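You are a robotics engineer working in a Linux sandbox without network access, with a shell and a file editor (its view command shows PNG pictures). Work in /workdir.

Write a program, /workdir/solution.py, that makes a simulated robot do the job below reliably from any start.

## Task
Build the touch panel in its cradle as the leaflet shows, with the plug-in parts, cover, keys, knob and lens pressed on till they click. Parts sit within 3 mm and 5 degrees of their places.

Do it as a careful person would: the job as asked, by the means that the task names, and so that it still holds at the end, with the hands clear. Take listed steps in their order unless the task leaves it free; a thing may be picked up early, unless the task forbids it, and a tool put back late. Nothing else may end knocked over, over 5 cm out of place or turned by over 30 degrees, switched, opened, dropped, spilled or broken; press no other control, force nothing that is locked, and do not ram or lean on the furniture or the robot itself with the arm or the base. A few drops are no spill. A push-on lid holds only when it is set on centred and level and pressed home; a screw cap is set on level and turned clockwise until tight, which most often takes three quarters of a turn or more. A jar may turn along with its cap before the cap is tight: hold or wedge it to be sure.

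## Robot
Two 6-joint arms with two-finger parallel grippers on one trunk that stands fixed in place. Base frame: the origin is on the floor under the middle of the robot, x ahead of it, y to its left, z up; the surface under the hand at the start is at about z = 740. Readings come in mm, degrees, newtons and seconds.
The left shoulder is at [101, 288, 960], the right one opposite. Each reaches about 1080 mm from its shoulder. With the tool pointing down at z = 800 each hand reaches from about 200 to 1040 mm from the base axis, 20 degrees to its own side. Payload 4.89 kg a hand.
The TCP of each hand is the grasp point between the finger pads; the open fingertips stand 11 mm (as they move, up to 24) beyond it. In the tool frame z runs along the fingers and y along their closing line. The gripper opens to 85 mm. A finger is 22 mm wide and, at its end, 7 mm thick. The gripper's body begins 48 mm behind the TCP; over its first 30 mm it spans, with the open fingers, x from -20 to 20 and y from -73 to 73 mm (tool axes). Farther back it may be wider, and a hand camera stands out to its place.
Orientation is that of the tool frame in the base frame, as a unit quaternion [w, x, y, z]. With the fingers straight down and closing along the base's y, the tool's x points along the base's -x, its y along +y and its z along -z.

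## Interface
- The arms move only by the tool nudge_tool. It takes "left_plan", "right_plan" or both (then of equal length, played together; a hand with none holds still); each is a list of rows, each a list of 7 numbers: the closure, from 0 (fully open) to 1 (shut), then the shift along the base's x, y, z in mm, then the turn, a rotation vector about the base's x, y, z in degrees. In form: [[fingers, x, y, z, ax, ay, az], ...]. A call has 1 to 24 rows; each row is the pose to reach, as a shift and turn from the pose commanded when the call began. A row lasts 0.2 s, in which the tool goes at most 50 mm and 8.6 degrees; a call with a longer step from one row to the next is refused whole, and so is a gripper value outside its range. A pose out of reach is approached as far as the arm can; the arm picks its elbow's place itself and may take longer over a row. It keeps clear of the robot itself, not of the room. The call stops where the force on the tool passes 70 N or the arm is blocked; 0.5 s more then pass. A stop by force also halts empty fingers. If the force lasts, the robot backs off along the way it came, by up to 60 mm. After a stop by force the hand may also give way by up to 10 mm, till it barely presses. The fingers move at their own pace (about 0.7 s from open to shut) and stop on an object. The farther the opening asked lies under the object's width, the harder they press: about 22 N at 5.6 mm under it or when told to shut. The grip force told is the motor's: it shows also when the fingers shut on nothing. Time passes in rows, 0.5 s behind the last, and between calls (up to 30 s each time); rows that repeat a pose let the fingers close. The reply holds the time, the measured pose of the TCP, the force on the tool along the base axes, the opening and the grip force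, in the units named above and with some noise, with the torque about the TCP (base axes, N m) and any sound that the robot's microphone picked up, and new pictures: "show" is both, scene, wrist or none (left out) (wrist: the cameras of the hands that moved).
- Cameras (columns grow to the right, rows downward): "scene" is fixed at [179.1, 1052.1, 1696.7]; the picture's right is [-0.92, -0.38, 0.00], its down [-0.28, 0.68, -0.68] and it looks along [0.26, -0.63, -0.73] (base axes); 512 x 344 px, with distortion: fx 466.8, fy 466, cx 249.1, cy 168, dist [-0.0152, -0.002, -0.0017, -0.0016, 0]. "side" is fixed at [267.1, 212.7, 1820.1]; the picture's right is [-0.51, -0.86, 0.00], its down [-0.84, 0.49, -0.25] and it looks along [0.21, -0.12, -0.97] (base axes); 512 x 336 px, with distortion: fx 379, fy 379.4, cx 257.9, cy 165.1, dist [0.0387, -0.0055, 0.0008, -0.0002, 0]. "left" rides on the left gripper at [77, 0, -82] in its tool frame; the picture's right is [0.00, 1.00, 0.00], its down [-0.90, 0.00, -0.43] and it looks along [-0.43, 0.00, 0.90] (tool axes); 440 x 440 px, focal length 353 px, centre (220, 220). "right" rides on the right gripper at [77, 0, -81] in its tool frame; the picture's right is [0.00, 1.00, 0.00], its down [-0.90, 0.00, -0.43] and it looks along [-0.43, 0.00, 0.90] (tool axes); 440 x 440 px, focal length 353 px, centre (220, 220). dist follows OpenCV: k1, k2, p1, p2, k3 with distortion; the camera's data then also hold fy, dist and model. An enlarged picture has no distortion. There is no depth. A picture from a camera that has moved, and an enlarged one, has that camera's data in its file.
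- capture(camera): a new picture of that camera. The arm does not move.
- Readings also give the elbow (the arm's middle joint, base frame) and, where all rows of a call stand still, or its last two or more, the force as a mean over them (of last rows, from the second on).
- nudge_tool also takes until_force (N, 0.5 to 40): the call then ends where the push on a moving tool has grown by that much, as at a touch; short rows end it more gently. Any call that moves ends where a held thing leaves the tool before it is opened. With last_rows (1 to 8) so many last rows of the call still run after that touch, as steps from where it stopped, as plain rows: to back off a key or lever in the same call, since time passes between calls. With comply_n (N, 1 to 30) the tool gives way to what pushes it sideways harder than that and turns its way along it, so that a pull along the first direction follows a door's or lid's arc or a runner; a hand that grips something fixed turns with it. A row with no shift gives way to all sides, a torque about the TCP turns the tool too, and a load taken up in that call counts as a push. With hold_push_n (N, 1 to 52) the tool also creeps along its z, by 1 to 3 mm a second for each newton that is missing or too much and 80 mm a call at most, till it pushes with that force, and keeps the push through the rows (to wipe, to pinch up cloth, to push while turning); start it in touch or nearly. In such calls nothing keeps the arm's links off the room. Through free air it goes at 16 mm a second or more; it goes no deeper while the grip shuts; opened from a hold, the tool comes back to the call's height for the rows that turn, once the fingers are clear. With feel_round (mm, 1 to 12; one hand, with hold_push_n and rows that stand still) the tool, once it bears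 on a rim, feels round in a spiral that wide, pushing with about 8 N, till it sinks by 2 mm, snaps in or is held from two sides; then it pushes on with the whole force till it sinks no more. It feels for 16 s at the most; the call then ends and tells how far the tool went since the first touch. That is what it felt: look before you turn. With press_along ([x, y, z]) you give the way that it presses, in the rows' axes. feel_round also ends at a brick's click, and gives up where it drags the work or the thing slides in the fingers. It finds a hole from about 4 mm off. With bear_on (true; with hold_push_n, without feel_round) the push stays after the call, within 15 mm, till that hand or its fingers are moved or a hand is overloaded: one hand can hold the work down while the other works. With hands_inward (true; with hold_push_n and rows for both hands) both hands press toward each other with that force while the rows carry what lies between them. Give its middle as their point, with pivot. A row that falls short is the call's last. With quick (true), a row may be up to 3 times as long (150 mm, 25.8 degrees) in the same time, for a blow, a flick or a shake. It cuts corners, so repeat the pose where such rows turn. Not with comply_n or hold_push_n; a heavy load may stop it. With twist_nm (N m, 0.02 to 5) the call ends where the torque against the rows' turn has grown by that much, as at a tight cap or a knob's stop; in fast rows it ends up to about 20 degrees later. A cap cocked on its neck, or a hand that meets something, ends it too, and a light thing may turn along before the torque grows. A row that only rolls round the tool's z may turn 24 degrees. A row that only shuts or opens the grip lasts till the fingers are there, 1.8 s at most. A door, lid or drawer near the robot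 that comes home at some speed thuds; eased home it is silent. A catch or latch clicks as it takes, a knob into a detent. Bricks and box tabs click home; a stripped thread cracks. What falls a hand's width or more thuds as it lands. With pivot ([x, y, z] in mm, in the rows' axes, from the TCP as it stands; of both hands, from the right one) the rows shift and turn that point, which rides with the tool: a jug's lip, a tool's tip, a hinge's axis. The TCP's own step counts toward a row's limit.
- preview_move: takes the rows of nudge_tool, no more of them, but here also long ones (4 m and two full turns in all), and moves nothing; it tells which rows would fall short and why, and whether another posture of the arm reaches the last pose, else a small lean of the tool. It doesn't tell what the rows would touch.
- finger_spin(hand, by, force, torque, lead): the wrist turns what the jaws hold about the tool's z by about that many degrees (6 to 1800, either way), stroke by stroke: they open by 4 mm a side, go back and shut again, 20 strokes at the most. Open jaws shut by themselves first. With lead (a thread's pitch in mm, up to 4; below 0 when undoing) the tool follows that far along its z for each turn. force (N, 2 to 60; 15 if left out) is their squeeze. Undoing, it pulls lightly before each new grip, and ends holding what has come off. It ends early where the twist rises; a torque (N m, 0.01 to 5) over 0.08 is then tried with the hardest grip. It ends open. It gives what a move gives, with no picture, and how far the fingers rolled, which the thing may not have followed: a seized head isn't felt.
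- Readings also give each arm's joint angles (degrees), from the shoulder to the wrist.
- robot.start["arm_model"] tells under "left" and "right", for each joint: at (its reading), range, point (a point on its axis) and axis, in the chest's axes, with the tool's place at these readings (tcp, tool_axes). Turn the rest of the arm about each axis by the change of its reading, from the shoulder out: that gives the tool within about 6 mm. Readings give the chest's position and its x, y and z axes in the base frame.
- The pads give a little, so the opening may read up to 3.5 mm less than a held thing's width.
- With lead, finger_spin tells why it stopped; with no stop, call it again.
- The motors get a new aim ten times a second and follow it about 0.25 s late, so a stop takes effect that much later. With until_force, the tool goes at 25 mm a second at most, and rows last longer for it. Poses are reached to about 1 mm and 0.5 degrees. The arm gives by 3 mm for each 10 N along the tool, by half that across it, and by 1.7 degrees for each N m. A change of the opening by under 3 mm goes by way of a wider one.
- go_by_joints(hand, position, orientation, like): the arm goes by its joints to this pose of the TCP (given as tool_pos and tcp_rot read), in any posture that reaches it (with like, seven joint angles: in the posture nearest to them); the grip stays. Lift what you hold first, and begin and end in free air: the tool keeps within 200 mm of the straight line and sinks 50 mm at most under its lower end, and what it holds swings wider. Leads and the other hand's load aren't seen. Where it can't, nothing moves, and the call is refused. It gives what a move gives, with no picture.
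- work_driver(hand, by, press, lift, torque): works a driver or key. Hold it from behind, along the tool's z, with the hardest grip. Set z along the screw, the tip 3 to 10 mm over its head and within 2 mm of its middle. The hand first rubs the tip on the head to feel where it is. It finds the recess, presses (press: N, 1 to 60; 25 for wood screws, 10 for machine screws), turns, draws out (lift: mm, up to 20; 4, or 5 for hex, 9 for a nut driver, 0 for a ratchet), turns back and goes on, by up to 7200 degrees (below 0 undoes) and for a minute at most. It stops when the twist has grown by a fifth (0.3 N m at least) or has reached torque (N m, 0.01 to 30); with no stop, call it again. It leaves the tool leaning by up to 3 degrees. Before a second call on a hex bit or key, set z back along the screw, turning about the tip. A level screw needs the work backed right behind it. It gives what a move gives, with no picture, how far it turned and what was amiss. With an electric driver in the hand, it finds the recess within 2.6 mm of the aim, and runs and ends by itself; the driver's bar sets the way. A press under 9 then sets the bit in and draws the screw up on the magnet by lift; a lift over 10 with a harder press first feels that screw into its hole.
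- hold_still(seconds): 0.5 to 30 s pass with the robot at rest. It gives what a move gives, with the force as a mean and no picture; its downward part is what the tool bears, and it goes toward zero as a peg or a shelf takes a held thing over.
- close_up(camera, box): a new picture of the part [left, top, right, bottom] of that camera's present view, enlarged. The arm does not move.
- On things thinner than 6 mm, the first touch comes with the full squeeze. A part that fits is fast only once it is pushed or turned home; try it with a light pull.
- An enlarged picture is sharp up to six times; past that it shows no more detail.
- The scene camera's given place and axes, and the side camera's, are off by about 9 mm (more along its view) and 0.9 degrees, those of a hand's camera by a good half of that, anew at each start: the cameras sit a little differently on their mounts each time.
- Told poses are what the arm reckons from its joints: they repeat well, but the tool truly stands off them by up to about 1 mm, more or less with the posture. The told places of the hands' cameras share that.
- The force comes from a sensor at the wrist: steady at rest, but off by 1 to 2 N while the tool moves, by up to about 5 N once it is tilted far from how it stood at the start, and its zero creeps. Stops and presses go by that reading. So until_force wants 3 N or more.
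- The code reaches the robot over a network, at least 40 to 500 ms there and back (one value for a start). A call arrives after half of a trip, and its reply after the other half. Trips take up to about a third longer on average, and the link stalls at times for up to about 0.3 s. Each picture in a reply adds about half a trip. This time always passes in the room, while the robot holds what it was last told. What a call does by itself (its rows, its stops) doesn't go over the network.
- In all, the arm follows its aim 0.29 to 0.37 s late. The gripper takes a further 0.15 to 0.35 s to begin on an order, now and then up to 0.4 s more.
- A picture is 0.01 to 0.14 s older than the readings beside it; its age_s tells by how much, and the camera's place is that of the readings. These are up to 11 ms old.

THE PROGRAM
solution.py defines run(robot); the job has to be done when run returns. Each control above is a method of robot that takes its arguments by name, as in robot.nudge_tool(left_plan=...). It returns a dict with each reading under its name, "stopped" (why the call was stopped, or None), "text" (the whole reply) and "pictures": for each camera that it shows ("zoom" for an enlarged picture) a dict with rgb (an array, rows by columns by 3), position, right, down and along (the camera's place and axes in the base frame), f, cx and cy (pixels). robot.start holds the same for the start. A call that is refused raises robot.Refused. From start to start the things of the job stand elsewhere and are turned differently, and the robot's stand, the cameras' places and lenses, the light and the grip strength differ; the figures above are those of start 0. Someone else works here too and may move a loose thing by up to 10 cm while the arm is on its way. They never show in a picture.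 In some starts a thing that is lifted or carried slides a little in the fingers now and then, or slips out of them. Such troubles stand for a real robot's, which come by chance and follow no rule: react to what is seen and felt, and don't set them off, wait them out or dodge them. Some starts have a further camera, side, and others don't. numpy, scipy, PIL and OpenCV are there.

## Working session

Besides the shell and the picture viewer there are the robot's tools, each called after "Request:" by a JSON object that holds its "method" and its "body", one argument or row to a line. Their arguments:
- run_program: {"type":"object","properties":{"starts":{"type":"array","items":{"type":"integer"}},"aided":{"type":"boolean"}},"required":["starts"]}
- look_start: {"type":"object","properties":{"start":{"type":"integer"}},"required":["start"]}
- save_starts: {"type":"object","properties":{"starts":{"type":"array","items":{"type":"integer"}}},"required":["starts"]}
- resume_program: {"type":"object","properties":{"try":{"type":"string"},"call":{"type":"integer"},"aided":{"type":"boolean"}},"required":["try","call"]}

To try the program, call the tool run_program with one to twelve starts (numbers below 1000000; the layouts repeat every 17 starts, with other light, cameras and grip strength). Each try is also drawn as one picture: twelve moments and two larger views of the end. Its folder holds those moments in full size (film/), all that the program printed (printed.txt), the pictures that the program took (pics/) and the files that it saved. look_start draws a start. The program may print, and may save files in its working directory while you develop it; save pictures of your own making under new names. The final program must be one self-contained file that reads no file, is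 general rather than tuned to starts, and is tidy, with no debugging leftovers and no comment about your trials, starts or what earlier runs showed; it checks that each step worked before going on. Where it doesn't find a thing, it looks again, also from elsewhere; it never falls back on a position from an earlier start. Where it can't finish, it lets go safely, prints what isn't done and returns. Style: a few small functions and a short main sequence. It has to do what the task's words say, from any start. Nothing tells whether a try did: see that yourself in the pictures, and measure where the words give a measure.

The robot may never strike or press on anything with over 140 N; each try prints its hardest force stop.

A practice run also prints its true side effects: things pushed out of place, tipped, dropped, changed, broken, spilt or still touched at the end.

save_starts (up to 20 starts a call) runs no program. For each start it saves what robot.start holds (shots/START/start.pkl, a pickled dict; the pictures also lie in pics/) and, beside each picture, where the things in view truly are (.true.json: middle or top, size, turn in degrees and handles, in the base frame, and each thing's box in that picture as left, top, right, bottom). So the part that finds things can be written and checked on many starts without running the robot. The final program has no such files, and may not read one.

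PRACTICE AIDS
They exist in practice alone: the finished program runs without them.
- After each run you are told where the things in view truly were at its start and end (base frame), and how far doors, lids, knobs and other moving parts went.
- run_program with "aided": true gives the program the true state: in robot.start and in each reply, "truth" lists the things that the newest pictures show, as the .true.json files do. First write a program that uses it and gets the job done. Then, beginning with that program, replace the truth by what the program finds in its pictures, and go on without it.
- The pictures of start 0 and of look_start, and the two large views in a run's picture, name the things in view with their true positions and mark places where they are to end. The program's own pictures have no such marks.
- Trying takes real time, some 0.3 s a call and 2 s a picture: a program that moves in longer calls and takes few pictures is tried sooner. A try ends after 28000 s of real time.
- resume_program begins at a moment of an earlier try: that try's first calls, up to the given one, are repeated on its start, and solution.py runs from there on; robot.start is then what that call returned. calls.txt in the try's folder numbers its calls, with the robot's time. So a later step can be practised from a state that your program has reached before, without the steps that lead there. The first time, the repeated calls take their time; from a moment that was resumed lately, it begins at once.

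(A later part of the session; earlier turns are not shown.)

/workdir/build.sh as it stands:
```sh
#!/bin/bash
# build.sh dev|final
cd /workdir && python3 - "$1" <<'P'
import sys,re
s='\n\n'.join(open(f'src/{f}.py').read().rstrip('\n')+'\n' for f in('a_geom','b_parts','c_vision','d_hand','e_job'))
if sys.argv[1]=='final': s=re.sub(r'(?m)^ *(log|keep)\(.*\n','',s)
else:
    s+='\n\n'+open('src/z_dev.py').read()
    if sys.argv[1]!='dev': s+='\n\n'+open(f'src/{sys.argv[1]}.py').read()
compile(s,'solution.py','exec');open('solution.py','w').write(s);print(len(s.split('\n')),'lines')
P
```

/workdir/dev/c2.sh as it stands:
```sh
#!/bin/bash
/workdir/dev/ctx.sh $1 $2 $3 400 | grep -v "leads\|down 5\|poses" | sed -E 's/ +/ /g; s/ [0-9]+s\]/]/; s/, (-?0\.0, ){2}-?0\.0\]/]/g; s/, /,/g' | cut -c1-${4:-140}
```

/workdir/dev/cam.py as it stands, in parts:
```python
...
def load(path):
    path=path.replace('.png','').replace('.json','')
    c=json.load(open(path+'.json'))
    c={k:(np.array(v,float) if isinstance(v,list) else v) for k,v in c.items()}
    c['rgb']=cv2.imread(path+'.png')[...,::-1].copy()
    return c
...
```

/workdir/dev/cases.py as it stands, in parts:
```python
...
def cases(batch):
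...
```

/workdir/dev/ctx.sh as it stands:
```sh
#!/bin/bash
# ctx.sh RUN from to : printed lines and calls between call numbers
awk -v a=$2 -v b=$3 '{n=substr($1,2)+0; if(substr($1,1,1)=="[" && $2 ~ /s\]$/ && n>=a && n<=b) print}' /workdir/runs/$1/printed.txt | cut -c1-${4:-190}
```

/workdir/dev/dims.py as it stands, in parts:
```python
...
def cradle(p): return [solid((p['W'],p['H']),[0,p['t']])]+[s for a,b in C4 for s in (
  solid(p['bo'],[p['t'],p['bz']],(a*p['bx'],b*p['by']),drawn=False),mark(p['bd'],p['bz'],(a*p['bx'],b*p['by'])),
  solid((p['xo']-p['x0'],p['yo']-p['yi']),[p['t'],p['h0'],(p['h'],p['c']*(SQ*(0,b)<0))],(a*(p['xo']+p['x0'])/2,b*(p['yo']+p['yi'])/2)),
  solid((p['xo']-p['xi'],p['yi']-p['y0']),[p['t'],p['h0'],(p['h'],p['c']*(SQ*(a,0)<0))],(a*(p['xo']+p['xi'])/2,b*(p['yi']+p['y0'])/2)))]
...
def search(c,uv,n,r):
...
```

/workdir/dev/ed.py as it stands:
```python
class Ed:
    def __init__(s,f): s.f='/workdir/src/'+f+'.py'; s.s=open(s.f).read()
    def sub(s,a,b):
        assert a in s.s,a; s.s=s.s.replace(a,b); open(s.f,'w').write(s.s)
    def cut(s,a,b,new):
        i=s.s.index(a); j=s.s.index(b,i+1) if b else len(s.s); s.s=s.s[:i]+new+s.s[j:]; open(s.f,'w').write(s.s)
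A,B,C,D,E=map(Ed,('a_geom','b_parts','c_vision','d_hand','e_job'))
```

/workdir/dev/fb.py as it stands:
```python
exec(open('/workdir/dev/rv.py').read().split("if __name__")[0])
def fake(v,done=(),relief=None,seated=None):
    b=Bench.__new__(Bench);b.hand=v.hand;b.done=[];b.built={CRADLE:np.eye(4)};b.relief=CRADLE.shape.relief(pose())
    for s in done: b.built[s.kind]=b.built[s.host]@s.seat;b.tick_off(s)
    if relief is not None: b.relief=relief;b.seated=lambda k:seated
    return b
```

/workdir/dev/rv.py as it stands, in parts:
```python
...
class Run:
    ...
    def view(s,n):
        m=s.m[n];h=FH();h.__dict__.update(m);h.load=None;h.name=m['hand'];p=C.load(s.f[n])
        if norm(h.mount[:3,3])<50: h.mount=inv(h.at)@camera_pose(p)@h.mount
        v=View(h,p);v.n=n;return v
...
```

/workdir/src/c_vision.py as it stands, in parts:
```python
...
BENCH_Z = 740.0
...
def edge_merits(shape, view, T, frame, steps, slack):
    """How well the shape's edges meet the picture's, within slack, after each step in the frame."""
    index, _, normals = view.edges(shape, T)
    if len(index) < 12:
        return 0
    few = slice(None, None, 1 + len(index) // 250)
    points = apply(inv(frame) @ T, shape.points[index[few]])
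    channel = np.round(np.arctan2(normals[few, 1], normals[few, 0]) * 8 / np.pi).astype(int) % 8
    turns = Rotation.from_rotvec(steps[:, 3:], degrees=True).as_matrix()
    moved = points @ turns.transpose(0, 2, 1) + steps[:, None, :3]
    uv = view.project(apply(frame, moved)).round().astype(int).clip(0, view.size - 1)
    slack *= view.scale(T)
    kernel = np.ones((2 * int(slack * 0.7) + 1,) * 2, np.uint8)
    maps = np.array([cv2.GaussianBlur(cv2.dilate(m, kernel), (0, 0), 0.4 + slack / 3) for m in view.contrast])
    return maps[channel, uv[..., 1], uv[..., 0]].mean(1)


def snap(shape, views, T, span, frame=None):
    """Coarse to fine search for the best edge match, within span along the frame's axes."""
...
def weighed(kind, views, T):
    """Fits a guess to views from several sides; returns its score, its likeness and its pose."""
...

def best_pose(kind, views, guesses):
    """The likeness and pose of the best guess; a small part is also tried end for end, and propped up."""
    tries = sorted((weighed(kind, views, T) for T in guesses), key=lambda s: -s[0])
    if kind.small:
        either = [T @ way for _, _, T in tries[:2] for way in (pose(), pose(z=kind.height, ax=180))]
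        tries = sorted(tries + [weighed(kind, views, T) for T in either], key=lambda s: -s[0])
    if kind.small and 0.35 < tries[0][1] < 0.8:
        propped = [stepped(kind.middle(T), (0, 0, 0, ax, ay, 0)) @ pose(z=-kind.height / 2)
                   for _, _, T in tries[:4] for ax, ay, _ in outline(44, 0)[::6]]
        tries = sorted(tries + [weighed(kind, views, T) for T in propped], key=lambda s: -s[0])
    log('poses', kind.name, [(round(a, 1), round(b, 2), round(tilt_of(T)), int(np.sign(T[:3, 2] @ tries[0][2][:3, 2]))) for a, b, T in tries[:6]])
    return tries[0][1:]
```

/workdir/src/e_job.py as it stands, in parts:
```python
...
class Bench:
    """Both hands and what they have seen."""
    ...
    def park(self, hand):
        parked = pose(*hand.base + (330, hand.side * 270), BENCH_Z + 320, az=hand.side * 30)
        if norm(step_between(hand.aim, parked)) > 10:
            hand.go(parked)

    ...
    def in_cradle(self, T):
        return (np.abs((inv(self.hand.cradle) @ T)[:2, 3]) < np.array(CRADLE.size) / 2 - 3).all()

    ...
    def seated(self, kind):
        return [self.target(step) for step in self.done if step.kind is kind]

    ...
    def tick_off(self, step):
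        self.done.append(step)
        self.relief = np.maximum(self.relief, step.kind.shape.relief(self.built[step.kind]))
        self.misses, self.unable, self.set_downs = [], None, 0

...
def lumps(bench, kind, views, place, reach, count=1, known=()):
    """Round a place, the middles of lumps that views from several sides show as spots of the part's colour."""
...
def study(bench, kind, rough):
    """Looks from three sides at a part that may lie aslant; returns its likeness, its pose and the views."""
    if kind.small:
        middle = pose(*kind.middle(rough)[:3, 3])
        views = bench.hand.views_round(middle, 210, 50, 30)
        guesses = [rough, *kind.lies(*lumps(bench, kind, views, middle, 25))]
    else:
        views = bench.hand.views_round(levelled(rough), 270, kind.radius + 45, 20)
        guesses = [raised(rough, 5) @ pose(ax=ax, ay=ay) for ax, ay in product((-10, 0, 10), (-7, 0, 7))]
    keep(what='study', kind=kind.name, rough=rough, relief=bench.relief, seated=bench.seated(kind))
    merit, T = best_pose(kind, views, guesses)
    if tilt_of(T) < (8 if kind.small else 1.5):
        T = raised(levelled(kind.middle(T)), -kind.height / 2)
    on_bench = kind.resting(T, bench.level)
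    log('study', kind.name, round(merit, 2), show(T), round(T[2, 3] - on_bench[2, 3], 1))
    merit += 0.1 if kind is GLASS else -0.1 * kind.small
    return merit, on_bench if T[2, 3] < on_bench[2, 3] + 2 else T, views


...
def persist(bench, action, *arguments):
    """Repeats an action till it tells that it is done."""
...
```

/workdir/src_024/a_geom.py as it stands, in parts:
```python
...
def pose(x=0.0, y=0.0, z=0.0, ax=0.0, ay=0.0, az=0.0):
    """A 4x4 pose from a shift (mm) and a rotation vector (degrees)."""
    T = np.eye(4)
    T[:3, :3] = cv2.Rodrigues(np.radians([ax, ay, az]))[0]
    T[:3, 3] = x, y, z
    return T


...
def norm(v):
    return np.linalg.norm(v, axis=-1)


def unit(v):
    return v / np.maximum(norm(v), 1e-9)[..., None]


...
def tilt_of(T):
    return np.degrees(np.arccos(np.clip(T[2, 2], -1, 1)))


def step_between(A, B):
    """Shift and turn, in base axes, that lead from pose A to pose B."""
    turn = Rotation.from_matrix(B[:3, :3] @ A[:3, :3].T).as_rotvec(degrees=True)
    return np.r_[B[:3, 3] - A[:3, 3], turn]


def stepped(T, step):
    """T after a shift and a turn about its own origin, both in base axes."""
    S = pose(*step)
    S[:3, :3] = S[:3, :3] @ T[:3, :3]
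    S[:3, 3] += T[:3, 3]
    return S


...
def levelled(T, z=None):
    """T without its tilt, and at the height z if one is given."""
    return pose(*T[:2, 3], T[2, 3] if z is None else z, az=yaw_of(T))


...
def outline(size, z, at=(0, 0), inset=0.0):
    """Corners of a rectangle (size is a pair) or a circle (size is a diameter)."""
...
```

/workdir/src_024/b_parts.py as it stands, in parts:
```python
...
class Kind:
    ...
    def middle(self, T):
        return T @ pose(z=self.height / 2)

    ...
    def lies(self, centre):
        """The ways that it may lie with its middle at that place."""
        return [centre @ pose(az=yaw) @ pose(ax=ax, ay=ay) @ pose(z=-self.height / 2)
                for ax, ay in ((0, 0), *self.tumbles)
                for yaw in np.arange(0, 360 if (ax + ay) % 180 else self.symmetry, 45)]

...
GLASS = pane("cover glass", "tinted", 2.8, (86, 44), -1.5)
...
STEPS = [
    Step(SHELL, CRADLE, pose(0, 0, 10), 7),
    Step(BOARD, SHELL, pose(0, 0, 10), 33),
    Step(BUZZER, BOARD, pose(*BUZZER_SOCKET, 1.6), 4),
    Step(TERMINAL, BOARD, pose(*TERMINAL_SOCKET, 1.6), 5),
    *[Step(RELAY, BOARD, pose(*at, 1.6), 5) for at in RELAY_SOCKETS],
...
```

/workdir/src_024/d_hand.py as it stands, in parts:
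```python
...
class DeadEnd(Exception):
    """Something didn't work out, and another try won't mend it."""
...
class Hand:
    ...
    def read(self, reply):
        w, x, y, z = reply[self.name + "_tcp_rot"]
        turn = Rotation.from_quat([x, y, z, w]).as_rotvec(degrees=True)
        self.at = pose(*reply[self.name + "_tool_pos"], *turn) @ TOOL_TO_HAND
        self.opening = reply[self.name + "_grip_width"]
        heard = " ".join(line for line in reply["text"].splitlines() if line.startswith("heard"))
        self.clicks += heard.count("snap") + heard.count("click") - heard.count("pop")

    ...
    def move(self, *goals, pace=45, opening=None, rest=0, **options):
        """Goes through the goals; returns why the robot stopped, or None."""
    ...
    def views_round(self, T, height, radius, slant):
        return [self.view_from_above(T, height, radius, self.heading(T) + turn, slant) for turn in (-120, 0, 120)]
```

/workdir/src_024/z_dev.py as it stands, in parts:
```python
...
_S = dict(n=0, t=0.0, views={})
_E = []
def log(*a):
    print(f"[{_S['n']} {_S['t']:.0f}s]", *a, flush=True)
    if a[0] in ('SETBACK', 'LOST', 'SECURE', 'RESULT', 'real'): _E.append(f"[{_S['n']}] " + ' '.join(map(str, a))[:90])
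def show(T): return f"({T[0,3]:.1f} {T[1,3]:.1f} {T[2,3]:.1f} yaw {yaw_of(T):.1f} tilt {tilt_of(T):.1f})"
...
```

```bash
cd /workdir; python3 - <<'P'
exec(open('dev/ed.py').read())
C.sub("few = slice(None, None, 1 + len(index) // 250)","few = slice(None, None, 1 + len(index) // (250 if len(steps) < 4000 else 60))")
C.cut("def best_pose(",None,'''def best_pose(kind, views, guesses):
    """The likeness and pose of the best guess. It is also tried end for end, and propped up if it fits poorly."""
    tries = []

    def weigh(poses):
        tries.extend(weighed(kind, views, T) for T in poses)
        tries.sort(key=lambda s: -s[0])

    weigh(guesses)
    if kind.small:
        weigh([T @ way for _, _, T in tries[:2] for way in (pose(), pose(z=kind.height, ax=180))])
        if 0.35 < tries[0][1] < 0.8:
            weigh([stepped(kind.middle(T), (0, 0, 0, ax, ay, 0)) @ pose(z=-kind.height / 2)
                   for _, _, T in tries[:4] for ax, ay, _ in outline(44, 0)[::6]])
    elif tries[0][1] < 0.6:
        weigh([snap(kind.shape, views, levelled(guesses[0], BENCH_Z + z), (14, 14, 12, 24, 24, 10))
               for z in (15, 45)])
    log('poses', kind.name, [(round(a, 1), round(b, 2), round(tilt_of(T)), int(np.sign(T[:3, 2] @ tries[0][2][:3, 2]))) for a, b, T in tries[:6]])
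    return tries[0][1:]
''')
E.sub('''        guesses = [rough, *kind.lies(*lumps(bench, kind, views, middle, 25))]
''','''        guesses = kind.lies(*lumps(bench, kind, views, middle, 25))
        guesses += [pose(*d) @ guesses[0] for d in outline(20, 0)[::6]] if bench.in_cradle(rough) else [rough]
''')
E.sub('''    merit += 0.1 if kind is GLASS else -0.1 * kind.small
''','''    merit += 0.1 if kind is GLASS else -0.1 * kind.small
    merit *= all(norm((kind.middle(T) - kind.middle(S))[:3, 3]) > 8 for S in bench.seated(kind))
''')
P
cat > dev/restudy.py <<'P'
"""redo the given studies"""
exec(open('/workdir/dev/cases.py').read().split("if __name__")[0])
def redo(r,k):
    kind=KINDS[k['kind']];vs=[r.view(m) for m in [m for m in r.ns if m<=k['n']][-3:]];b=fake(vs[0],(),k['relief'],k['seated'])
    b.hand.views_round=lambda *a:vs;t=time.time()
    m,T,_=study(b,kind,k['rough'])
    return f"{m:.2f} {show(kind.middle(T))} {time.time()-t:.0f}s"
if __name__=='__main__':
  for a in sys.argv[1:]:
    if 'start' in a: r=Run(a);txt=open(r.dir+'/printed.txt').read();continue
    k=[k for k in r.keep if k['n']==int(a) and k['what']=='study'][0]
    m=re.search(r'\[%s \d+s\] study \D+ (\S+) .* tilt (\S+)\)'%a,txt)
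    print(r.name[9:],a,k['kind'],m[1],m[2],'->',redo(r,k),flush=True)
P
python3 dev/restudy.py 024_start3 171 1321 024_start13 179 024_start8 587; for a in "018_start4 386 440" "022_start108 497 550" "024_start6 755 800" "024_start9 1370 1420" "021_start18 520 560" "023_start4 1750 1800"; do echo "## $a"; dev/c2.sh $a 130 | grep -av "held\|hover\|ref\|down\|settled\|host\|gripped\|touch\|truth" | head -12; done
```

```text
3 171 buzzer 0.5 79.3 -> 0.40 (539.6 -1.4 764.7 yaw 94.5 tilt 100.8) 28s
3 1321 cover glass 0.23 11.9 -> 0.70 (476.2 -306.7 764.4 yaw 171.3 tilt 28.9) 15s
13 179 buzzer 0.45 107.0 -> 0.68 (698.7 98.5 768.9 yaw -1.0 tilt 0.0) 31s
8 587 relay 0.97 179.4 -> 0.15 (602.3 202.1 814.7 yaw -90.2 tilt 91.6) 23s
## 018_start4 386 440
[387] SETBACK it slipped in the fingers
[388] LOST display module (475.8 115.1 818.2 yaw -90.3 tilt 0.2) 42.4
[403] study display module 0.79 (475.1 127.9 792.3 yaw -94.2 tilt 6.4) 46.7
[406] grasp left 28.59 (474.3 125.7 812.8 yaw 85.8 tilt 6.4) (474.2 112.9 806.2 yaw 90.0 tilt 0.0) 54 2
[426] CHECK display module [-0.82 -0.02 -0.75 0.74 1.43 1.36] 0.47 0.11
[431] CHECK display module [-0.09 0.23 -2.07 2.44 -0.14 -0.29] 0.41 0.08
[434] CHECK display module [-1.91 -0.53 1.75 -0.1 -0.18 -0.33] 0.92 0.82
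[434] ===== cover glass
[438] inspect cover glass [(0.7,[548.5,-309.1]),(0.14,[523.8,-214.1])]
## 022_start108 497 550
[498] SETBACK it slipped in the fingers
[499] LOST display module (626.5 122.3 817.8 yaw -74.8 tilt 0.4) 42.5
[511] study display module 0.07 (620.6 121.2 788.2 yaw -69.1 tilt 9.2) 40.5
[521] search [(0.61,[640.0,191.0,745.0]),(0.44,[787.0,115.0,732.0]),(0.35,[804.0,136.0,738.0]),(0.21,[822.0,180.0,736.0])]
[524] inspect display module [(0.5,[640.0,193.2])]
[534] study display module 0.68 (640.0 190.7 747.2 yaw 103.7 tilt 7.0) 0.8
[535] grasp left 0.47 (640.1 193.2 766.8 yaw -76.3 tilt 7.0) (624.1 63.3 807.3 yaw -90.3 tilt 0.0) 54 0
## 024_start6 755 800
[756] SETBACK it slipped in the fingers
[757] LOST display module (630.8 203.4 818.4 yaw -54.1 tilt 0.1) 41.9
[763] inspect display module [(0.68,[634.9,295.0])]
[772] study display module 0.93 (635.2 295.3 740.7 yaw 149.7 tilt 0.0) 0.8
[773] grasp left 0.4 (635.2 295.3 760.5 yaw -30.3 tilt 0.0) (624.6 63.5 807.4 yaw -89.6 tilt 0.1) 54 0
[781] SETBACK it slipped in the fingers
[782] LOST display module (634.5 295.2 817.7 yaw -30.0 tilt 0.0) 41.9
[788] inspect display module [(0.97,[636.2,297.2])]
[797] study display module 0.94 (636.3 297.1 740.8 yaw 150.1 tilt 0.0) 0.9
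[798] grasp left 0.4 (636.3 297.1 760.5 yaw -29.9 tilt 0.0) (624.6 63.5 807.4 yaw -89.6 tilt 0.1) 54 0
## 024_start9 1370 1420
[1371] SETBACK it slipped in the fingers
[1372] LOST display module (632.9 224.2 817.8 yaw -75.6 tilt 0.3) 41.6
[1384] study display module 0.08 (626.0 218.9 760.4 yaw -70.8 tilt 10.2) 15.2
[1394] search (632.9 224.2 770.1 yaw -75.6 tilt 0.0)
[1397] inspect display module [(0.6,[661.7,284.5])]
[1407] study display module 0.81 (662.0 284.0 749.8 yaw 91.2 tilt 10.8) 0.7
[1408] grasp left 0.66 (661.9 287.9 769.4 yaw -88.8 tilt 10.8) (623.8 161.1 807.5 yaw -89.8 tilt 0.1) 54 0
## 021_start18 520 560
[521] SETBACK it slipped in the fingers
[522] LOST cover glass (623.7 12.0 803.1 yaw -90.2 tilt 0.1) 42.3
[536] study cover glass 0.63 (625.5 13.0 793.9 yaw -89.6 tilt 0.0) 53.6
[537] grasp left 27.43 (625.5 13.0 812.7 yaw -89.6 tilt 0.0) (624.8 12.8 812.8 yaw -89.6 tilt 0.1) 54 0
## 023_start4 1750 1800
[1754] study display module 0.94 (612.8 474.7 740.6 yaw 159.4 tilt 0.0) 0.7
[1755] grasp left 0.45 (612.8 474.7 760.5 yaw -20.6 tilt 0.0) (474.1 111.7 807.3 yaw -89.9 tilt 0.0) 54 0
[1763] SETBACK it slipped in the fingers
[1764] LOST display module (611.8 474.7 751.4 yaw -20.6 tilt 0.1) 42.4
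[1770] inspect display module [(0.89,[611.1,471.9])]
[1779] study display module 0.97 (611.0 471.9 740.3 yaw 157.1 tilt 0.0) 0.4
[1780] grasp left 0.45 (611.0 471.9 760.5 yaw -22.9 tilt 0.0) (474.1 111.7 807.3 yaw -89.9 tilt 0.0) 54 0
```

```bash
cd /workdir; python3 - <<'P'
exec(open('dev/ed.py').read())
E.cut('''        guesses = kind.lies(*lumps(bench, kind, views, middle, 25))
''','''    else:
        views = bench.hand.views_round(levelled(rough), 270''','''        lump, *beside = lumps(bench, kind, views, middle, 25, 4)
        beside += [pose(*shift) @ lump for shift in outline(20, 0)[::6]]
        guesses = kind.lies(lump) + ([kind.lies(T)[0] for T in beside] if bench.in_cradle(rough) else [rough])
''')
P
cat > src/x_big.py <<'P'
def _things():
    t = _S.get('truth', [])
    return t['things'] if isinstance(t, dict) else t
_carry = carry
_X = dict(armed=False, kind=None, n=0)
def carry(bench, place):
    hand, kind = bench.hand, bench.hand.load.kind
    if not (_X['armed'] and bench.in_cradle(place)): return _carry(bench, place)
    _X['armed'] = False; rng = _X['rng']
    T = hand.at @ hand.load.held
    way = step_between(levelled(T, 0), levelled(place, 0)); d = unit(way[:3]) * 22
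    f = rng.uniform(0.15, 0.95)
    _carry(bench, stepped(levelled(T), f * way))
    log('DROP', kind.name, round(f, 2))
    hand.move(pose(*d * min(2.8, (1 - f) * norm(way[:3]) / 22)) @ hand.aim, pace=22, opening=min(85, hand.opening + 12), rest=1)
_study = study
def study(bench, kind, rough):
    out = _study(bench, kind, rough)
    log('truth', [(t['centre'], t['tilt']) for t in _things() if t['name'] == kind.name and all(norm(U[:2, 3] - t['centre'][:2]) > 3 for U in bench.seated(kind))])
    return out
_inspect = inspect
def inspect(bench, kind, rough):
    if _S['n'] > _X['n'] + 230: raise DeadEnd('too long')
    return _inspect(bench, kind, rough)
def _run(robot):
    bench = Bench(robot)
    persist(bench, find_cradle)
    _X['rng'] = np.random.default_rng(int(bench.hand.cradle[0, 3] * 100))
    res = []
    for step in STEPS[:14]:
        log('=====', step.kind.name); n = _X['n'] = _S['n']
        armed = _X['armed'] = not step.kind.small
        try:
            persist(bench, build, step)
            persist(bench, secure, bench.done + [step])
            bench.tick_off(step); ok = ''
        except DeadEnd as why:
            log('FAILED', step.kind.name, why); ok = ' FAIL'
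        if armed or ok: res.append(f"{step.kind.name.split()[-1]} {_S['n'] - n}{ok}")
        if ok: break
    for hand in bench.hands: bench.park(hand)
    _E[:] = [', '.join(res)]
P
./build.sh x_big
```

```text
1660 lines
```

Request:
{"method": "run_program", "body": {
  "starts": [3,0,2,5,7,9,11,15],
  "aided": true
}}

```text
start 3: the program ran to its end; ended at 832 s after 419 calls; force stops 0; side effects: none; picture: runs/025_start3/film.png
truly, at the start (base frame, mm): back shell middle [603.0, 231.0, 761.0], turned -102.0 degrees; circuit board middle [444.0, 253.0, 747.0], turned -87.0 degrees; spacer middle [637.0, 22.0, 751.0], turned -20.0 degrees; spacer middle [397.0, 24.0, 751.0], turned -1.0 degrees; spacer middle [372.0, 76.0, 751.0], turned 146.0 degrees; spacer middle [278.0, -239.0, 751.0], turned 146.0 degrees; display carrier middle [435.0, -236.0, 746.0], turned -95.0 degrees; display module middle [549.0, 433.0, 748.0], turned 0.0 degrees; cover glass middle [478.0, -437.0, 746.0], turned -12.0 degrees; relay middle [450.0, 447.0, 748.0], turned 51.0 degrees; relay middle [361.0, -44.0, 748.0], turned -118.0 degrees; terminal block middle [297.0, 66.0, 748.0], turned -120.0 degrees; buzzer middle [377.0, -126.0, 747.0], turned -135.0 degrees; front cover middle [578.0, -247.0, 768.0], turned 81.0 degrees; green key cap middle [687.0, -451.0, 748.0], turned 127.0 degrees; yellow key cap middle [330.0, -395.0, 748.0], turned -91.0 degrees
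truly, at the end (base frame, mm): back shell middle [510.0, 0.0, 771.0], turned -90.0 degrees; circuit board middle [506.0, 55.0, 785.0], turned -92.0 degrees; spacer middle [637.0, 22.0, 751.0], turned -20.0 degrees; spacer middle [397.0, 24.0, 751.0], turned -1.0 degrees; spacer middle [372.0, 76.0, 751.0], turned 146.0 degrees; spacer middle [278.0, -239.0, 751.0], turned 146.0 degrees; display carrier middle [435.0, -236.0, 746.0], turned -95.0 degrees; display module middle [549.0, 433.0, 748.0], turned 0.0 degrees; cover glass middle [478.0, -437.0, 746.0], turned -12.0 degrees; relay middle [450.0, 447.0, 748.0], turned 51.0 degrees; relay middle [361.0, -44.0, 748.0], turned -118.0 degrees; terminal block middle [297.0, 66.0, 748.0], turned -120.0 degrees; buzzer middle [377.0, -126.0, 747.0], turned -135.0 degrees; front cover middle [578.0, -247.0, 768.0], turned 81.0 degrees; green key cap middle [687.0, -451.0, 748.0], turned 127.0 degrees; yellow key cap middle [330.0, -395.0, 748.0], turned -91.0 degrees
] study circuit board 0.24 (504.0 8.6 782.0 yaw -91.9 tilt 11.8) 24.6
[386 760s] truth [([506.0, 55.0, 785.0], 21)]
[396 792s] search (507.5 4.6 770.1 yaw -88.8 tilt 0.0)
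[396 792s] leads circuit board [(0.48, [525.0, 50.0]), (0.4, [495.0, 51.0]), (0.32, [503.0, 88.0])]
[418 827s] leads circuit board [(0.46, [489.0, 63.0]), (0.44, [547.0, 55.0]), (0.38, [507.0, 56.0])]
[418 827s] FAILED circuit board it isn't in sight
[419 832s] real 858 cpu 191
================================================================================================================================================================================================================================================================================================================================================================================================================================================================================================================================================================================================================================================================================================================================================================================================================================================================================================================================================================================================================================================================================================================================================================================================================================================================================================================================================================================================================================================================================================================================================================================================================================================================================================================================================================================================================================================================================================================================================================================================================================================================================
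shell 200, board 151 FAIL
[419] real 858 cpu 191

start 0: the program ran to its end; ended at 684 s after 344 calls; force stops 0; side effects: none; picture: runs/025_start0/film.png
truly, at the start (base frame, mm): back shell middle [631.0, 321.0, 761.0], turned -94.0 degrees; circuit board middle [440.0, 458.0, 747.0], turned -168.0 degrees; spacer middle [660.0, 136.0, 751.0], turned -57.0 degrees; spacer middle [408.0, 201.0, 751.0], turned 101.0 degrees; spacer middle [526.0, 268.0, 751.0], turned 121.0 degrees; spacer middle [351.0, 249.0, 751.0], turned 116.0 degrees; display carrier middle [503.0, -107.0, 746.0], turned 89.0 degrees; display module middle [673.0, 490.0, 748.0], turned -12.0 degrees; cover glass middle [565.0, -329.0, 748.0], turned 32.0 degrees; relay middle [333.0, 429.0, 748.0], turned 86.0 degrees; relay middle [454.0, 268.0, 748.0], turned 173.0 degrees; terminal block middle [342.0, -185.0, 748.0], turned 98.0 degrees; buzzer middle [508.0, 331.0, 747.0], turned -95.0 degrees; front cover middle [644.0, -150.0, 768.0], turned -89.0 degrees; green key cap middle [404.0, 47.0, 748.0], turned -8.0 degrees; yellow key cap middle [475.0, -226.0, 748.0], turned -93.0 degrees
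truly, at the end (base frame, mm): back shell middle [560.0, 100.0, 771.0], turned -90.0 degrees; circuit board middle [548.0, 146.0, 784.0], turned -106.0 degrees; spacer middle [660.0, 136.0, 751.0], turned -57.0 degrees; spacer middle [408.0, 201.0, 751.0], turned 101.0 degrees; spacer middle [526.0, 268.0, 751.0], turned 121.0 degrees; display carrier middle [503.0, -107.0, 746.0], turned 89.0 degrees; display module middle [673.0, 490.0, 748.0], turned -12.0 degrees; cover glass middle [565.0, -329.0, 748.0], turned 32.0 degrees; relay middle [333.0, 429.0, 748.0], turned 86.0 degrees; relay middle [454.0, 268.0, 748.0], turned 173.0 degrees; terminal block middle [342.0, -185.0, 748.0], turned 98.0 degrees; buzzer middle [508.0, 331.0, 747.0], turned -95.0 degrees; front cover middle [644.0, -150.0, 768.0], turned -89.0 degrees; green key cap middle [404.0, 47.0, 748.0], turned -8.0 degrees; yellow key cap middle [475.0, -226.0, 748.0], turned -93.0 degrees; blue key cap middle [366.0, 144.0, 748.0], turned -141.0 degrees
 12, 1), (5.7, 0.14, 5, 1)]
[311 608s] study circuit board 0.17 (561.5 97.2 767.0 yaw -91.6 tilt 16.4) 3.1
[311 608s] truth [([548.0, 146.0, 784.0], 23)]
[321 641s] search (558.5 102.9 770.1 yaw -103.6 tilt 0.0)
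[321 641s] leads circuit board [(0.45, [566.0, 141.0]), (0.44, [537.0, 145.0])]
[343 678s] leads circuit board [(0.42, [571.0, 137.0]), (0.29, [559.0, 175.0])]
[343 678s] FAILED circuit board it isn't in sight
[344 684s] real 704 cpu 143
================================================================================================================================================================================================================================================================================================================================================================================================================================================================================================================================================================================================================================================================================================================================================================================================================================================================================================================================================================================================================================================================================================================================================================================================================================================================================================================================================================================================================================================================================================================================================================================================================================================================================================================================================================================================================================================================================================================================================================================================================================================================================
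shell 125, board 151 FAIL
[344] real 704 cpu 143

start 2: the program ran to its end; ended at 441 s after 224 calls; force stops 0; side effects: none; picture: runs/025_start2/film.png
truly, at the start (base frame, mm): back shell middle [759.0, 278.0, 761.0], turned 92.0 degrees; circuit board middle [585.0, 271.0, 747.0], turned 79.0 degrees; spacer middle [581.0, 406.0, 751.0], turned 9.0 degrees; spacer middle [674.0, 190.0, 751.0], turned 166.0 degrees; spacer middle [787.0, 22.0, 751.0], turned 98.0 degrees; spacer middle [572.0, 126.0, 751.0], turned -64.0 degrees; display carrier middle [582.0, -224.0, 746.0], turned -95.0 degrees; display module middle [727.0, 447.0, 751.0], turned -6.0 degrees; cover glass middle [689.0, -348.0, 749.0], turned -1.0 degrees; relay middle [734.0, -80.0, 748.0], turned 173.0 degrees; relay middle [620.0, -91.0, 748.0], turned 14.0 degrees; terminal block middle [774.0, -60.0, 748.0], turned 124.0 degrees; buzzer middle [543.0, -14.0, 747.0], turned -134.0 degrees; front cover middle [731.0, -209.0, 768.0], turned -97.0 degrees; green key cap middle [477.0, 8.0, 748.0], turned 130.0 degrees; yellow key cap middle [441.0, -245.0, 748.0], turned 119.0 degrees
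truly, at the end (base frame, mm): back shell middle [663.0, 120.0, 779.0], turned 101.0 degrees; circuit board middle [585.0, 271.0, 747.0], turned 79.0 degrees; spacer middle [581.0, 406.0, 751.0], turned 9.0 degrees; spacer middle [675.0, 190.0, 751.0], turned 166.0 degrees; spacer middle [787.0, 22.0, 751.0], turned 98.0 degrees; spacer middle [572.0, 126.0, 751.0], turned -64.0 degrees; display carrier middle [582.0, -224.0, 746.0], turned -95.0 degrees; display module middle [727.0, 447.0, 751.0], turned -6.0 degrees; cover glass middle [689.0, -348.0, 749.0], turned -1.0 degrees; relay middle [734.0, -80.0, 748.0], turned 173.0 degrees; relay middle [620.0, -91.0, 748.0], turned 14.0 degrees; terminal block middle [774.0, -60.0, 748.0], turned 124.0 degrees; buzzer middle [543.0, -14.0, 747.0], turned -134.0 degrees; front cover middle [731.0, -209.0, 768.0], turned -97.0 degrees; green key cap middle [477.0, 8.0, 748.0], turned 130.0 degrees; yellow key cap middle [441.0, -245.0, 748.0], turned 119.0 degrees
 50.9 784.3 yaw -89.7 tilt 9.9) 36.6
[191 362s] truth [([663.0, 120.0, 779.0], 4)]
[201 395s] search (662.5 55.4 769.9 yaw -89.6 tilt 0.0)
[201 395s] leads back shell [(0.43, [665.0, -5.0]), (0.38, [668.0, 119.0])]
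[223 431s] leads back shell [(0.43, [668.0, 123.0]), (0.42, [656.0, -6.0]), (0.38, [681.0, 21.0]), (0.33, [935.0, -125.0]), (0.29, [647.0, 139.0]), (0.22, [632.0, 24.0])]
[223 431s] FAILED back shell it isn't in sight
[224 441s] real 490 cpu 103
================================================================================================================================================================================================================================================================================================================================================================================================================================================================================================================================================================================================================================================================================================================================================================================================================================================================================================================================================================================================================================================================================================================================================================================================================================================================================================================================================================================================================================================================================================================================================================================================================================================================================================================================================================================================================================================================================================================================================================================================================================================================================
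shell 156 FAIL
[224] real 490 cpu 103

start 5: the program ran to its end; ended at 978 s after 453 calls; force stops 0; side effects: none; picture: runs/025_start5/film.png
truly, at the start (base frame, mm): back shell middle [760.0, 283.0, 761.0], turned -95.0 degrees; circuit board middle [630.0, 285.0, 747.0], turned -90.0 degrees; spacer middle [538.0, 121.0, 751.0], turned -84.0 degrees; spacer middle [496.0, 212.0, 751.0], turned 27.0 degrees; spacer middle [507.0, 345.0, 751.0], turned 147.0 degrees; spacer middle [668.0, -311.0, 751.0], turned 130.0 degrees; display carrier middle [616.0, -159.0, 746.0], turned -91.0 degrees; display module middle [747.0, 444.0, 751.0], turned -6.0 degrees; cover glass middle [745.0, -387.0, 747.0], turned 24.0 degrees; relay middle [474.0, -102.0, 748.0], turned 117.0 degrees; relay middle [531.0, 44.0, 748.0], turned 95.0 degrees; terminal block middle [838.0, 154.0, 748.0], turned -148.0 degrees; buzzer middle [534.0, 218.0, 747.0], turned 144.0 degrees; front cover middle [846.0, -250.0, 768.0], turned -178.0 degrees; green key cap middle [543.0, 169.0, 748.0], turned -173.0 degrees; yellow key cap middle [507.0, -305.0, 748.0], turned -103.0 degrees
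truly, at the end (base frame, mm): back shell middle [710.0, 50.0, 771.0], turned -90.0 degrees; circuit board middle [710.0, 50.0, 767.0], turned 90.0 degrees; spacer middle [538.0, 121.0, 751.0], turned -84.0 degrees; spacer middle [496.0, 212.0, 751.0], turned 27.0 degrees; spacer middle [507.0, 345.0, 751.0], turned 147.0 degrees; spacer middle [668.0, -311.0, 751.0], turned 130.0 degrees; display carrier middle [616.0, -159.0, 746.0], turned -91.0 degrees; display module middle [747.0, 444.0, 751.0], turned -6.0 degrees; cover glass middle [745.0, -387.0, 747.0], turned 24.0 degrees; relay middle [474.0, -102.0, 748.0], turned 117.0 degrees; relay middle [531.0, 44.0, 748.0], turned 95.0 degrees; terminal block middle [838.0, 154.0, 748.0], turned -148.0 degrees; buzzer middle [532.0, 219.0, 747.0], turned 146.0 degrees; front cover middle [846.0, -250.0, 768.0], turned -178.0 degrees; green key cap middle [543.0, 169.0, 748.0], turned -173.0 degrees; yellow key cap middle [507.0, -305.0, 748.0], turned -103.0 degrees
 0.22] 0
[439 946s] down 12 [ 0.08 -0.16 -0.34 -0.12  0.11  0.22] 0
[440 949s] down 18 [ 0.38 -0.36 -0.34 -0.12  0.11  0.22] 0
[441 951s] SETBACK it doesn't go into its seat
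[445 956s] held [([-0.0, -0.0, 0.2, -0.0, 0.0, 0.0], 0.77), ([-0.0, -0.0, 0.2, -0.0, 0.0, 0.0], 0.76)]
[447 961s] held [([-0.0, 0.0, 0.2, 0.0, 0.0, -0.0], 0.78), ([-0.0, 0.0, 0.2, 0.0, 0.0, -0.0], 0.78)]
[452 975s] FAILED buzzer too long
[453 978s] real 1057 cpu 84
================================================================================================================================================================================================================================================================================================================================================================================================================================================================================================================================================================================================================================================================================================================================================================================================================================================================================================================================================================================================================================================================================================================================================================================================================================================================================================================================================================================================================================================================================================================================================================================================================================================================================================================================================================================================================================================================================================================================================================================================================================================================================
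shell 75, board 54, buzzer 256 FAIL
[453] real 1057 cpu 84

start 7: the program ran to its end; ended at 1656 s after 820 calls; force stops 0; side effects: none; picture: runs/025_start7/film.png
truly, at the start (base frame, mm): back shell middle [615.0, 361.0, 761.0], turned -93.0 degrees; circuit board middle [474.0, 373.0, 747.0], turned 84.0 degrees; spacer middle [392.0, 80.0, 751.0], turned 139.0 degrees; spacer middle [683.0, 160.0, 751.0], turned -88.0 degrees; spacer middle [450.0, -244.0, 751.0], turned -100.0 degrees; spacer middle [704.0, -56.0, 751.0], turned -129.0 degrees; display carrier middle [476.0, -132.0, 746.0], turned -87.0 degrees; display module middle [591.0, 505.0, 751.0], turned 1.0 degrees; cover glass middle [612.0, -308.0, 749.0], turned -1.0 degrees; relay middle [443.0, 530.0, 748.0], turned 165.0 degrees; relay middle [582.0, 236.0, 748.0], turned -9.0 degrees; terminal block middle [344.0, 272.0, 748.0], turned 114.0 degrees; buzzer middle [681.0, 114.0, 747.0], turned -33.0 degrees; front cover middle [620.0, -135.0, 768.0], turned -90.0 degrees; green key cap middle [390.0, -6.0, 748.0], turned -31.0 degrees; yellow key cap middle [545.0, -18.0, 748.0], turned -83.0 degrees
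truly, at the end (base frame, mm): back shell middle [560.0, 100.0, 771.0], turned -90.0 degrees; circuit board middle [561.0, 100.0, 767.0], turned -90.0 degrees; spacer middle [518.0, 172.0, 773.0], turned -129.0 degrees; spacer middle [602.0, 172.0, 773.0], turned -133.0 degrees; spacer middle [603.0, 28.0, 773.0], turned -159.0 degrees; spacer middle [518.0, 28.0, 773.0], turned -156.0 degrees; display carrier middle [560.0, 99.0, 790.0], turned -90.0 degrees; display module middle [575.0, 111.0, 790.0], turned -90.0 degrees; cover glass middle [574.0, 112.0, 795.0], turned -90.0 degrees; relay middle [580.0, 144.0, 770.0], turned 90.0 degrees; relay middle [542.0, 144.0, 770.0], turned 89.0 degrees; terminal block middle [542.0, 54.0, 770.0], turned -90.0 degrees; buzzer middle [580.0, 54.0, 769.0], turned 42.0 degrees; front cover middle [560.0, 100.0, 786.0], turned -90.0 degrees; green key cap middle [390.0, -6.0, 748.0], turned -31.0 degrees; yellow key cap middle [576.0, -30.0, 748.0], turned -59.0 degrees
5s] held [([0.3, -0.0, -0.5, 0.1, -0.4, 0.0], 0.9), ([0.3, -0.0, -0.5, 0.1, -0.4, 0.0], 0.9)]
[810 1635s] host [-0.04  0.47 -0.01  0.    0.   -0.03] 0.73 162
[811 1637s] settled [ 0.22 -0.26 44.4   0.14  0.06 -0.03]
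[813 1644s]    >> heard: snap
[813 1644s] down 5 [ 0.52 -0.56 -0.1   0.14 -0.06  0.09] 1
[819 1651s] CHECK front cover [ 0.69  0.35 -0.22  0.11 -0.02  0.09] 0.92 0.9
[820 1656s] real 1593 cpu 273
================================================================================================================================================================================================================================================================================================================================================================================================================================================================================================================================================================================================================================================================================================================================================================================================================================================================================================================================================================================================================================================================================================================================================================================================================================================================================================================================================================================================================================================================================================================================================================================================================================================================================================================================================================================================================================================================================================================================================================================================================================================================================
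shell 91, board 85, carrier 57, module 63, glass 162, cover 57
[820] real 1593 cpu 273

start 9: the program ran to its end; ended at 788 s after 444 calls; force stops 0; side effects: none; picture: runs/025_start9/film.png
truly, at the start (base frame, mm): back shell middle [672.0, 389.0, 761.0], turned -94.0 degrees; circuit board middle [537.0, 387.0, 747.0], turned -88.0 degrees; spacer middle [408.0, 284.0, 751.0], turned 148.0 degrees; spacer middle [412.0, 179.0, 751.0], turned 146.0 degrees; spacer middle [591.0, -33.0, 751.0], turned -19.0 degrees; spacer middle [461.0, 179.0, 751.0], turned -119.0 degrees; display carrier middle [518.0, -89.0, 746.0], turned -91.0 degrees; display module middle [681.0, 553.0, 751.0], turned -3.0 degrees; cover glass middle [715.0, -280.0, 746.0], turned 11.0 degrees; relay middle [453.0, 329.0, 748.0], turned -75.0 degrees; relay middle [489.0, 139.0, 748.0], turned -168.0 degrees; terminal block middle [393.0, 346.0, 748.0], turned 171.0 degrees; buzzer middle [560.0, -276.0, 747.0], turned -176.0 degrees; front cover middle [689.0, -74.0, 768.0], turned -94.0 degrees; green key cap middle [552.0, -318.0, 748.0], turned 82.0 degrees; yellow key cap middle [579.0, -217.0, 748.0], turned 103.0 degrees
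truly, at the end (base frame, mm): back shell middle [610.0, 150.0, 771.0], turned -90.0 degrees; circuit board middle [610.0, 150.0, 767.0], turned 90.0 degrees; spacer middle [412.0, 179.0, 751.0], turned 146.0 degrees; spacer middle [591.0, -33.0, 751.0], turned -19.0 degrees; spacer middle [461.0, 179.0, 751.0], turned -119.0 degrees; display carrier middle [518.0, -89.0, 746.0], turned -91.0 degrees; display module middle [681.0, 553.0, 751.0], turned -3.0 degrees; cover glass middle [715.0, -280.0, 746.0], turned 11.0 degrees; relay middle [453.0, 329.0, 748.0], turned -75.0 degrees; relay middle [489.0, 139.0, 748.0], turned -168.0 degrees; terminal block middle [393.0, 346.0, 748.0], turned 171.0 degrees; buzzer middle [540.0, -193.0, 747.0], turned -177.0 degrees; front cover middle [689.0, -74.0, 768.0], turned -94.0 degrees; green key cap middle [552.0, -318.0, 748.0], turned 82.0 degrees; yellow key cap middle [579.0, -217.0, 748.0], turned 103.0 degrees; blue key cap middle [483.0, -290.0, 748.0], turned -171.0 degrees
.16] 0
[430 760s] down 12 [ 0.54  0.59 -0.3   0.22 -0.27 -0.16] 0
[431 763s] down 18 [ 0.24  0.79 -0.5   0.22 -0.27 -0.16] 0
[432 764s] SETBACK it doesn't go into its seat
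[436 768s] held [([0.0, -0.1, 0.0, -0.0, -0.0, 0.0], 0.73), ([0.0, -0.1, 0.0, -0.0, -0.0, 0.0], 0.73)]
[438 773s] held [([0.0, -0.1, 0.0, -0.0, -0.0, -0.0], 0.75), ([0.0, -0.1, 0.0, -0.0, -0.0, -0.0], 0.75)]
[443 784s] FAILED buzzer too long
[444 788s] real 888 cpu 64
================================================================================================================================================================================================================================================================================================================================================================================================================================================================================================================================================================================================================================================================================================================================================================================================================================================================================================================================================================================================================================================================================================================================================================================================================================================================================================================================================================================================================================================================================================================================================================================================================================================================================================================================================================================================================================================================================================================================================================================================================================================================================
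shell 54, board 55, buzzer 266 FAIL
[444] real 888 cpu 64

start 11: the program ran to its end; ended at 1912 s after 866 calls; force stops 0; side effects: none; picture: runs/025_start11/film.png
truly, at the start (base frame, mm): back shell middle [626.0, 280.0, 761.0], turned -77.0 degrees; circuit board middle [474.0, 298.0, 747.0], turned -89.0 degrees; spacer middle [416.0, 110.0, 751.0], turned -55.0 degrees; spacer middle [383.0, 94.0, 751.0], turned 123.0 degrees; spacer middle [427.0, 67.0, 751.0], turned -119.0 degrees; spacer middle [454.0, 177.0, 751.0], turned 171.0 degrees; display carrier middle [469.0, -168.0, 746.0], turned -89.0 degrees; display module middle [496.0, 450.0, 746.0], turned 3.0 degrees; cover glass middle [636.0, -371.0, 748.0], turned 6.0 degrees; relay middle [346.0, 196.0, 748.0], turned 39.0 degrees; relay middle [404.0, 459.0, 748.0], turned 137.0 degrees; terminal block middle [666.0, -75.0, 748.0], turned -40.0 degrees; buzzer middle [427.0, -42.0, 747.0], turned -73.0 degrees; front cover middle [620.0, -201.0, 768.0], turned -88.0 degrees; green key cap middle [462.0, -433.0, 748.0], turned 7.0 degrees; yellow key cap middle [429.0, 23.0, 748.0], turned -57.0 degrees
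truly, at the end (base frame, mm): back shell middle [560.0, 50.0, 771.0], turned -90.0 degrees; circuit board middle [561.0, 51.0, 767.0], turned -90.0 degrees; spacer middle [519.0, -21.0, 773.0], turned -56.0 degrees; spacer middle [518.0, 122.0, 773.0], turned -177.0 degrees; spacer middle [602.0, 122.0, 773.0], turned -118.0 degrees; spacer middle [603.0, -21.0, 773.0], turned 160.0 degrees; display carrier middle [560.0, 50.0, 790.0], turned -90.0 degrees; display module middle [574.0, 62.0, 790.0], turned -90.0 degrees; cover glass middle [638.0, -308.0, 741.0], turned 1.0 degrees; relay middle [542.0, 95.0, 770.0], turned 90.0 degrees; terminal block middle [542.0, 5.0, 770.0], turned 90.0 degrees; buzzer middle [580.0, 5.0, 769.0], turned -73.0 degrees; front cover middle [620.0, -196.0, 768.0], turned -89.0 degrees; green key cap middle [462.0, -433.0, 748.0], turned 7.0 degrees; yellow key cap middle [429.0, 23.0, 748.0], turned -57.0 degrees; blue key cap middle [503.0, -424.0, 748.0], turned -101.0 degrees
y cover glass 0.27 (583.8 -189.6 776.7 yaw 91.2 tilt 10.0) 31.4
[855 1872s] truth [([638.0, -308.0, 741.0], 0)]
[865 1903s] search (619.0 -233.2 740.4 yaw 30.4 tilt 0.0)
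[865 1903s] leads cover glass [(0.51, [610.0, -2.0]), (0.42, [573.0, -163.0]), (0.37, [566.0, -115.0]), (0.34, [572.0, -266.0]), (0.32, [579.0, -36.0]), (0.3, [532.0, -31.0])]
[865 1903s] FAILED cover glass too long
[866 1912s] real 1832 cpu 332
================================================================================================================================================================================================================================================================================================================================================================================================================================================================================================================================================================================================================================================================================================================================================================================================================================================================================================================================================================================================================================================================================================================================================================================================================================================================================================================================================================================================================================================================================================================================================================================================================================================================================================================================================================================================================================================================================================================================================================================================================================================================================
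shell 156, board 56, carrier 79, module 66, glass 232 FAIL
[866] real 1832 cpu 332

start 15: the program ran to its end; ended at 478 s after 230 calls; force stops 0; side effects: none; picture: runs/025_start15/film.png
truly, at the start (base frame, mm): back shell middle [633.0, 405.0, 761.0], turned -80.0 degrees; circuit board middle [465.0, 386.0, 747.0], turned -90.0 degrees; spacer middle [707.0, 85.0, 751.0], turned -35.0 degrees; spacer middle [665.0, 155.0, 751.0], turned 126.0 degrees; spacer middle [452.0, 176.0, 751.0], turned -138.0 degrees; spacer middle [364.0, 274.0, 751.0], turned 143.0 degrees; display carrier middle [410.0, -315.0, 746.0], turned -65.0 degrees; display module middle [539.0, 581.0, 748.0], turned 13.0 degrees; cover glass middle [677.0, -284.0, 746.0], turned 6.0 degrees; relay middle [485.0, 517.0, 748.0], turned 102.0 degrees; relay middle [464.0, 1.0, 748.0], turned 159.0 degrees; terminal block middle [396.0, 165.0, 748.0], turned 64.0 degrees; buzzer middle [403.0, 35.0, 747.0], turned -99.0 degrees; front cover middle [633.0, -67.0, 768.0], turned 21.0 degrees; green key cap middle [423.0, -59.0, 748.0], turned 140.0 degrees; yellow key cap middle [438.0, 63.0, 748.0], turned 164.0 degrees
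truly, at the end (base frame, mm): back shell middle [588.0, 226.0, 777.0], turned -85.0 degrees; circuit board middle [465.0, 386.0, 747.0], turned -90.0 degrees; spacer middle [707.0, 85.0, 751.0], turned -35.0 degrees; spacer middle [452.0, 176.0, 751.0], turned -138.0 degrees; spacer middle [364.0, 274.0, 751.0], turned 143.0 degrees; display carrier middle [410.0, -315.0, 746.0], turned -65.0 degrees; display module middle [539.0, 581.0, 748.0], turned 13.0 degrees; cover glass middle [677.0, -284.0, 746.0], turned 6.0 degrees; relay middle [485.0, 517.0, 748.0], turned 102.0 degrees; relay middle [464.0, 1.0, 748.0], turned 159.0 degrees; terminal block middle [396.0, 165.0, 748.0], turned 64.0 degrees; buzzer middle [403.0, 35.0, 747.0], turned -99.0 degrees; front cover middle [633.0, -67.0, 768.0], turned 21.0 degrees; green key cap middle [423.0, -59.0, 748.0], turned 140.0 degrees; yellow key cap middle [438.0, 63.0, 748.0], turned 164.0 degrees; blue key cap middle [354.0, 229.0, 748.0], turned -172.0 degrees
6s] truth [([588.0, 226.0, 777.0], 6)]
[201 422s] search (567.7 178.4 770.0 yaw 92.9 tilt 0.0)
[201 422s] leads back shell [(0.57, [586.0, 225.0]), (0.43, [565.0, 95.0])]
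[204 428s] inspect back shell []
[208 437s] inspect back shell []
[229 469s] leads back shell [(0.51, [591.0, 223.0]), (0.34, [565.0, 95.0]), (0.33, [566.0, 253.0]), (0.27, [566.0, 193.0]), (0.24, [255.0, -248.0])]
[229 469s] FAILED back shell it isn't in sight
[230 478s] real 494 cpu 100
================================================================================================================================================================================================================================================================================================================================================================================================================================================================================================================================================================================================================================================================================================================================================================================================================================================================================================================================================================================================================================================================================================================================================================================================================================================================================================================================================================================================================================================================================================================================================================================================================================================================================================================================================================================================================================================================================================================================================================================================================================================================================
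shell 162 FAIL
[230] real 494 cpu 100
```

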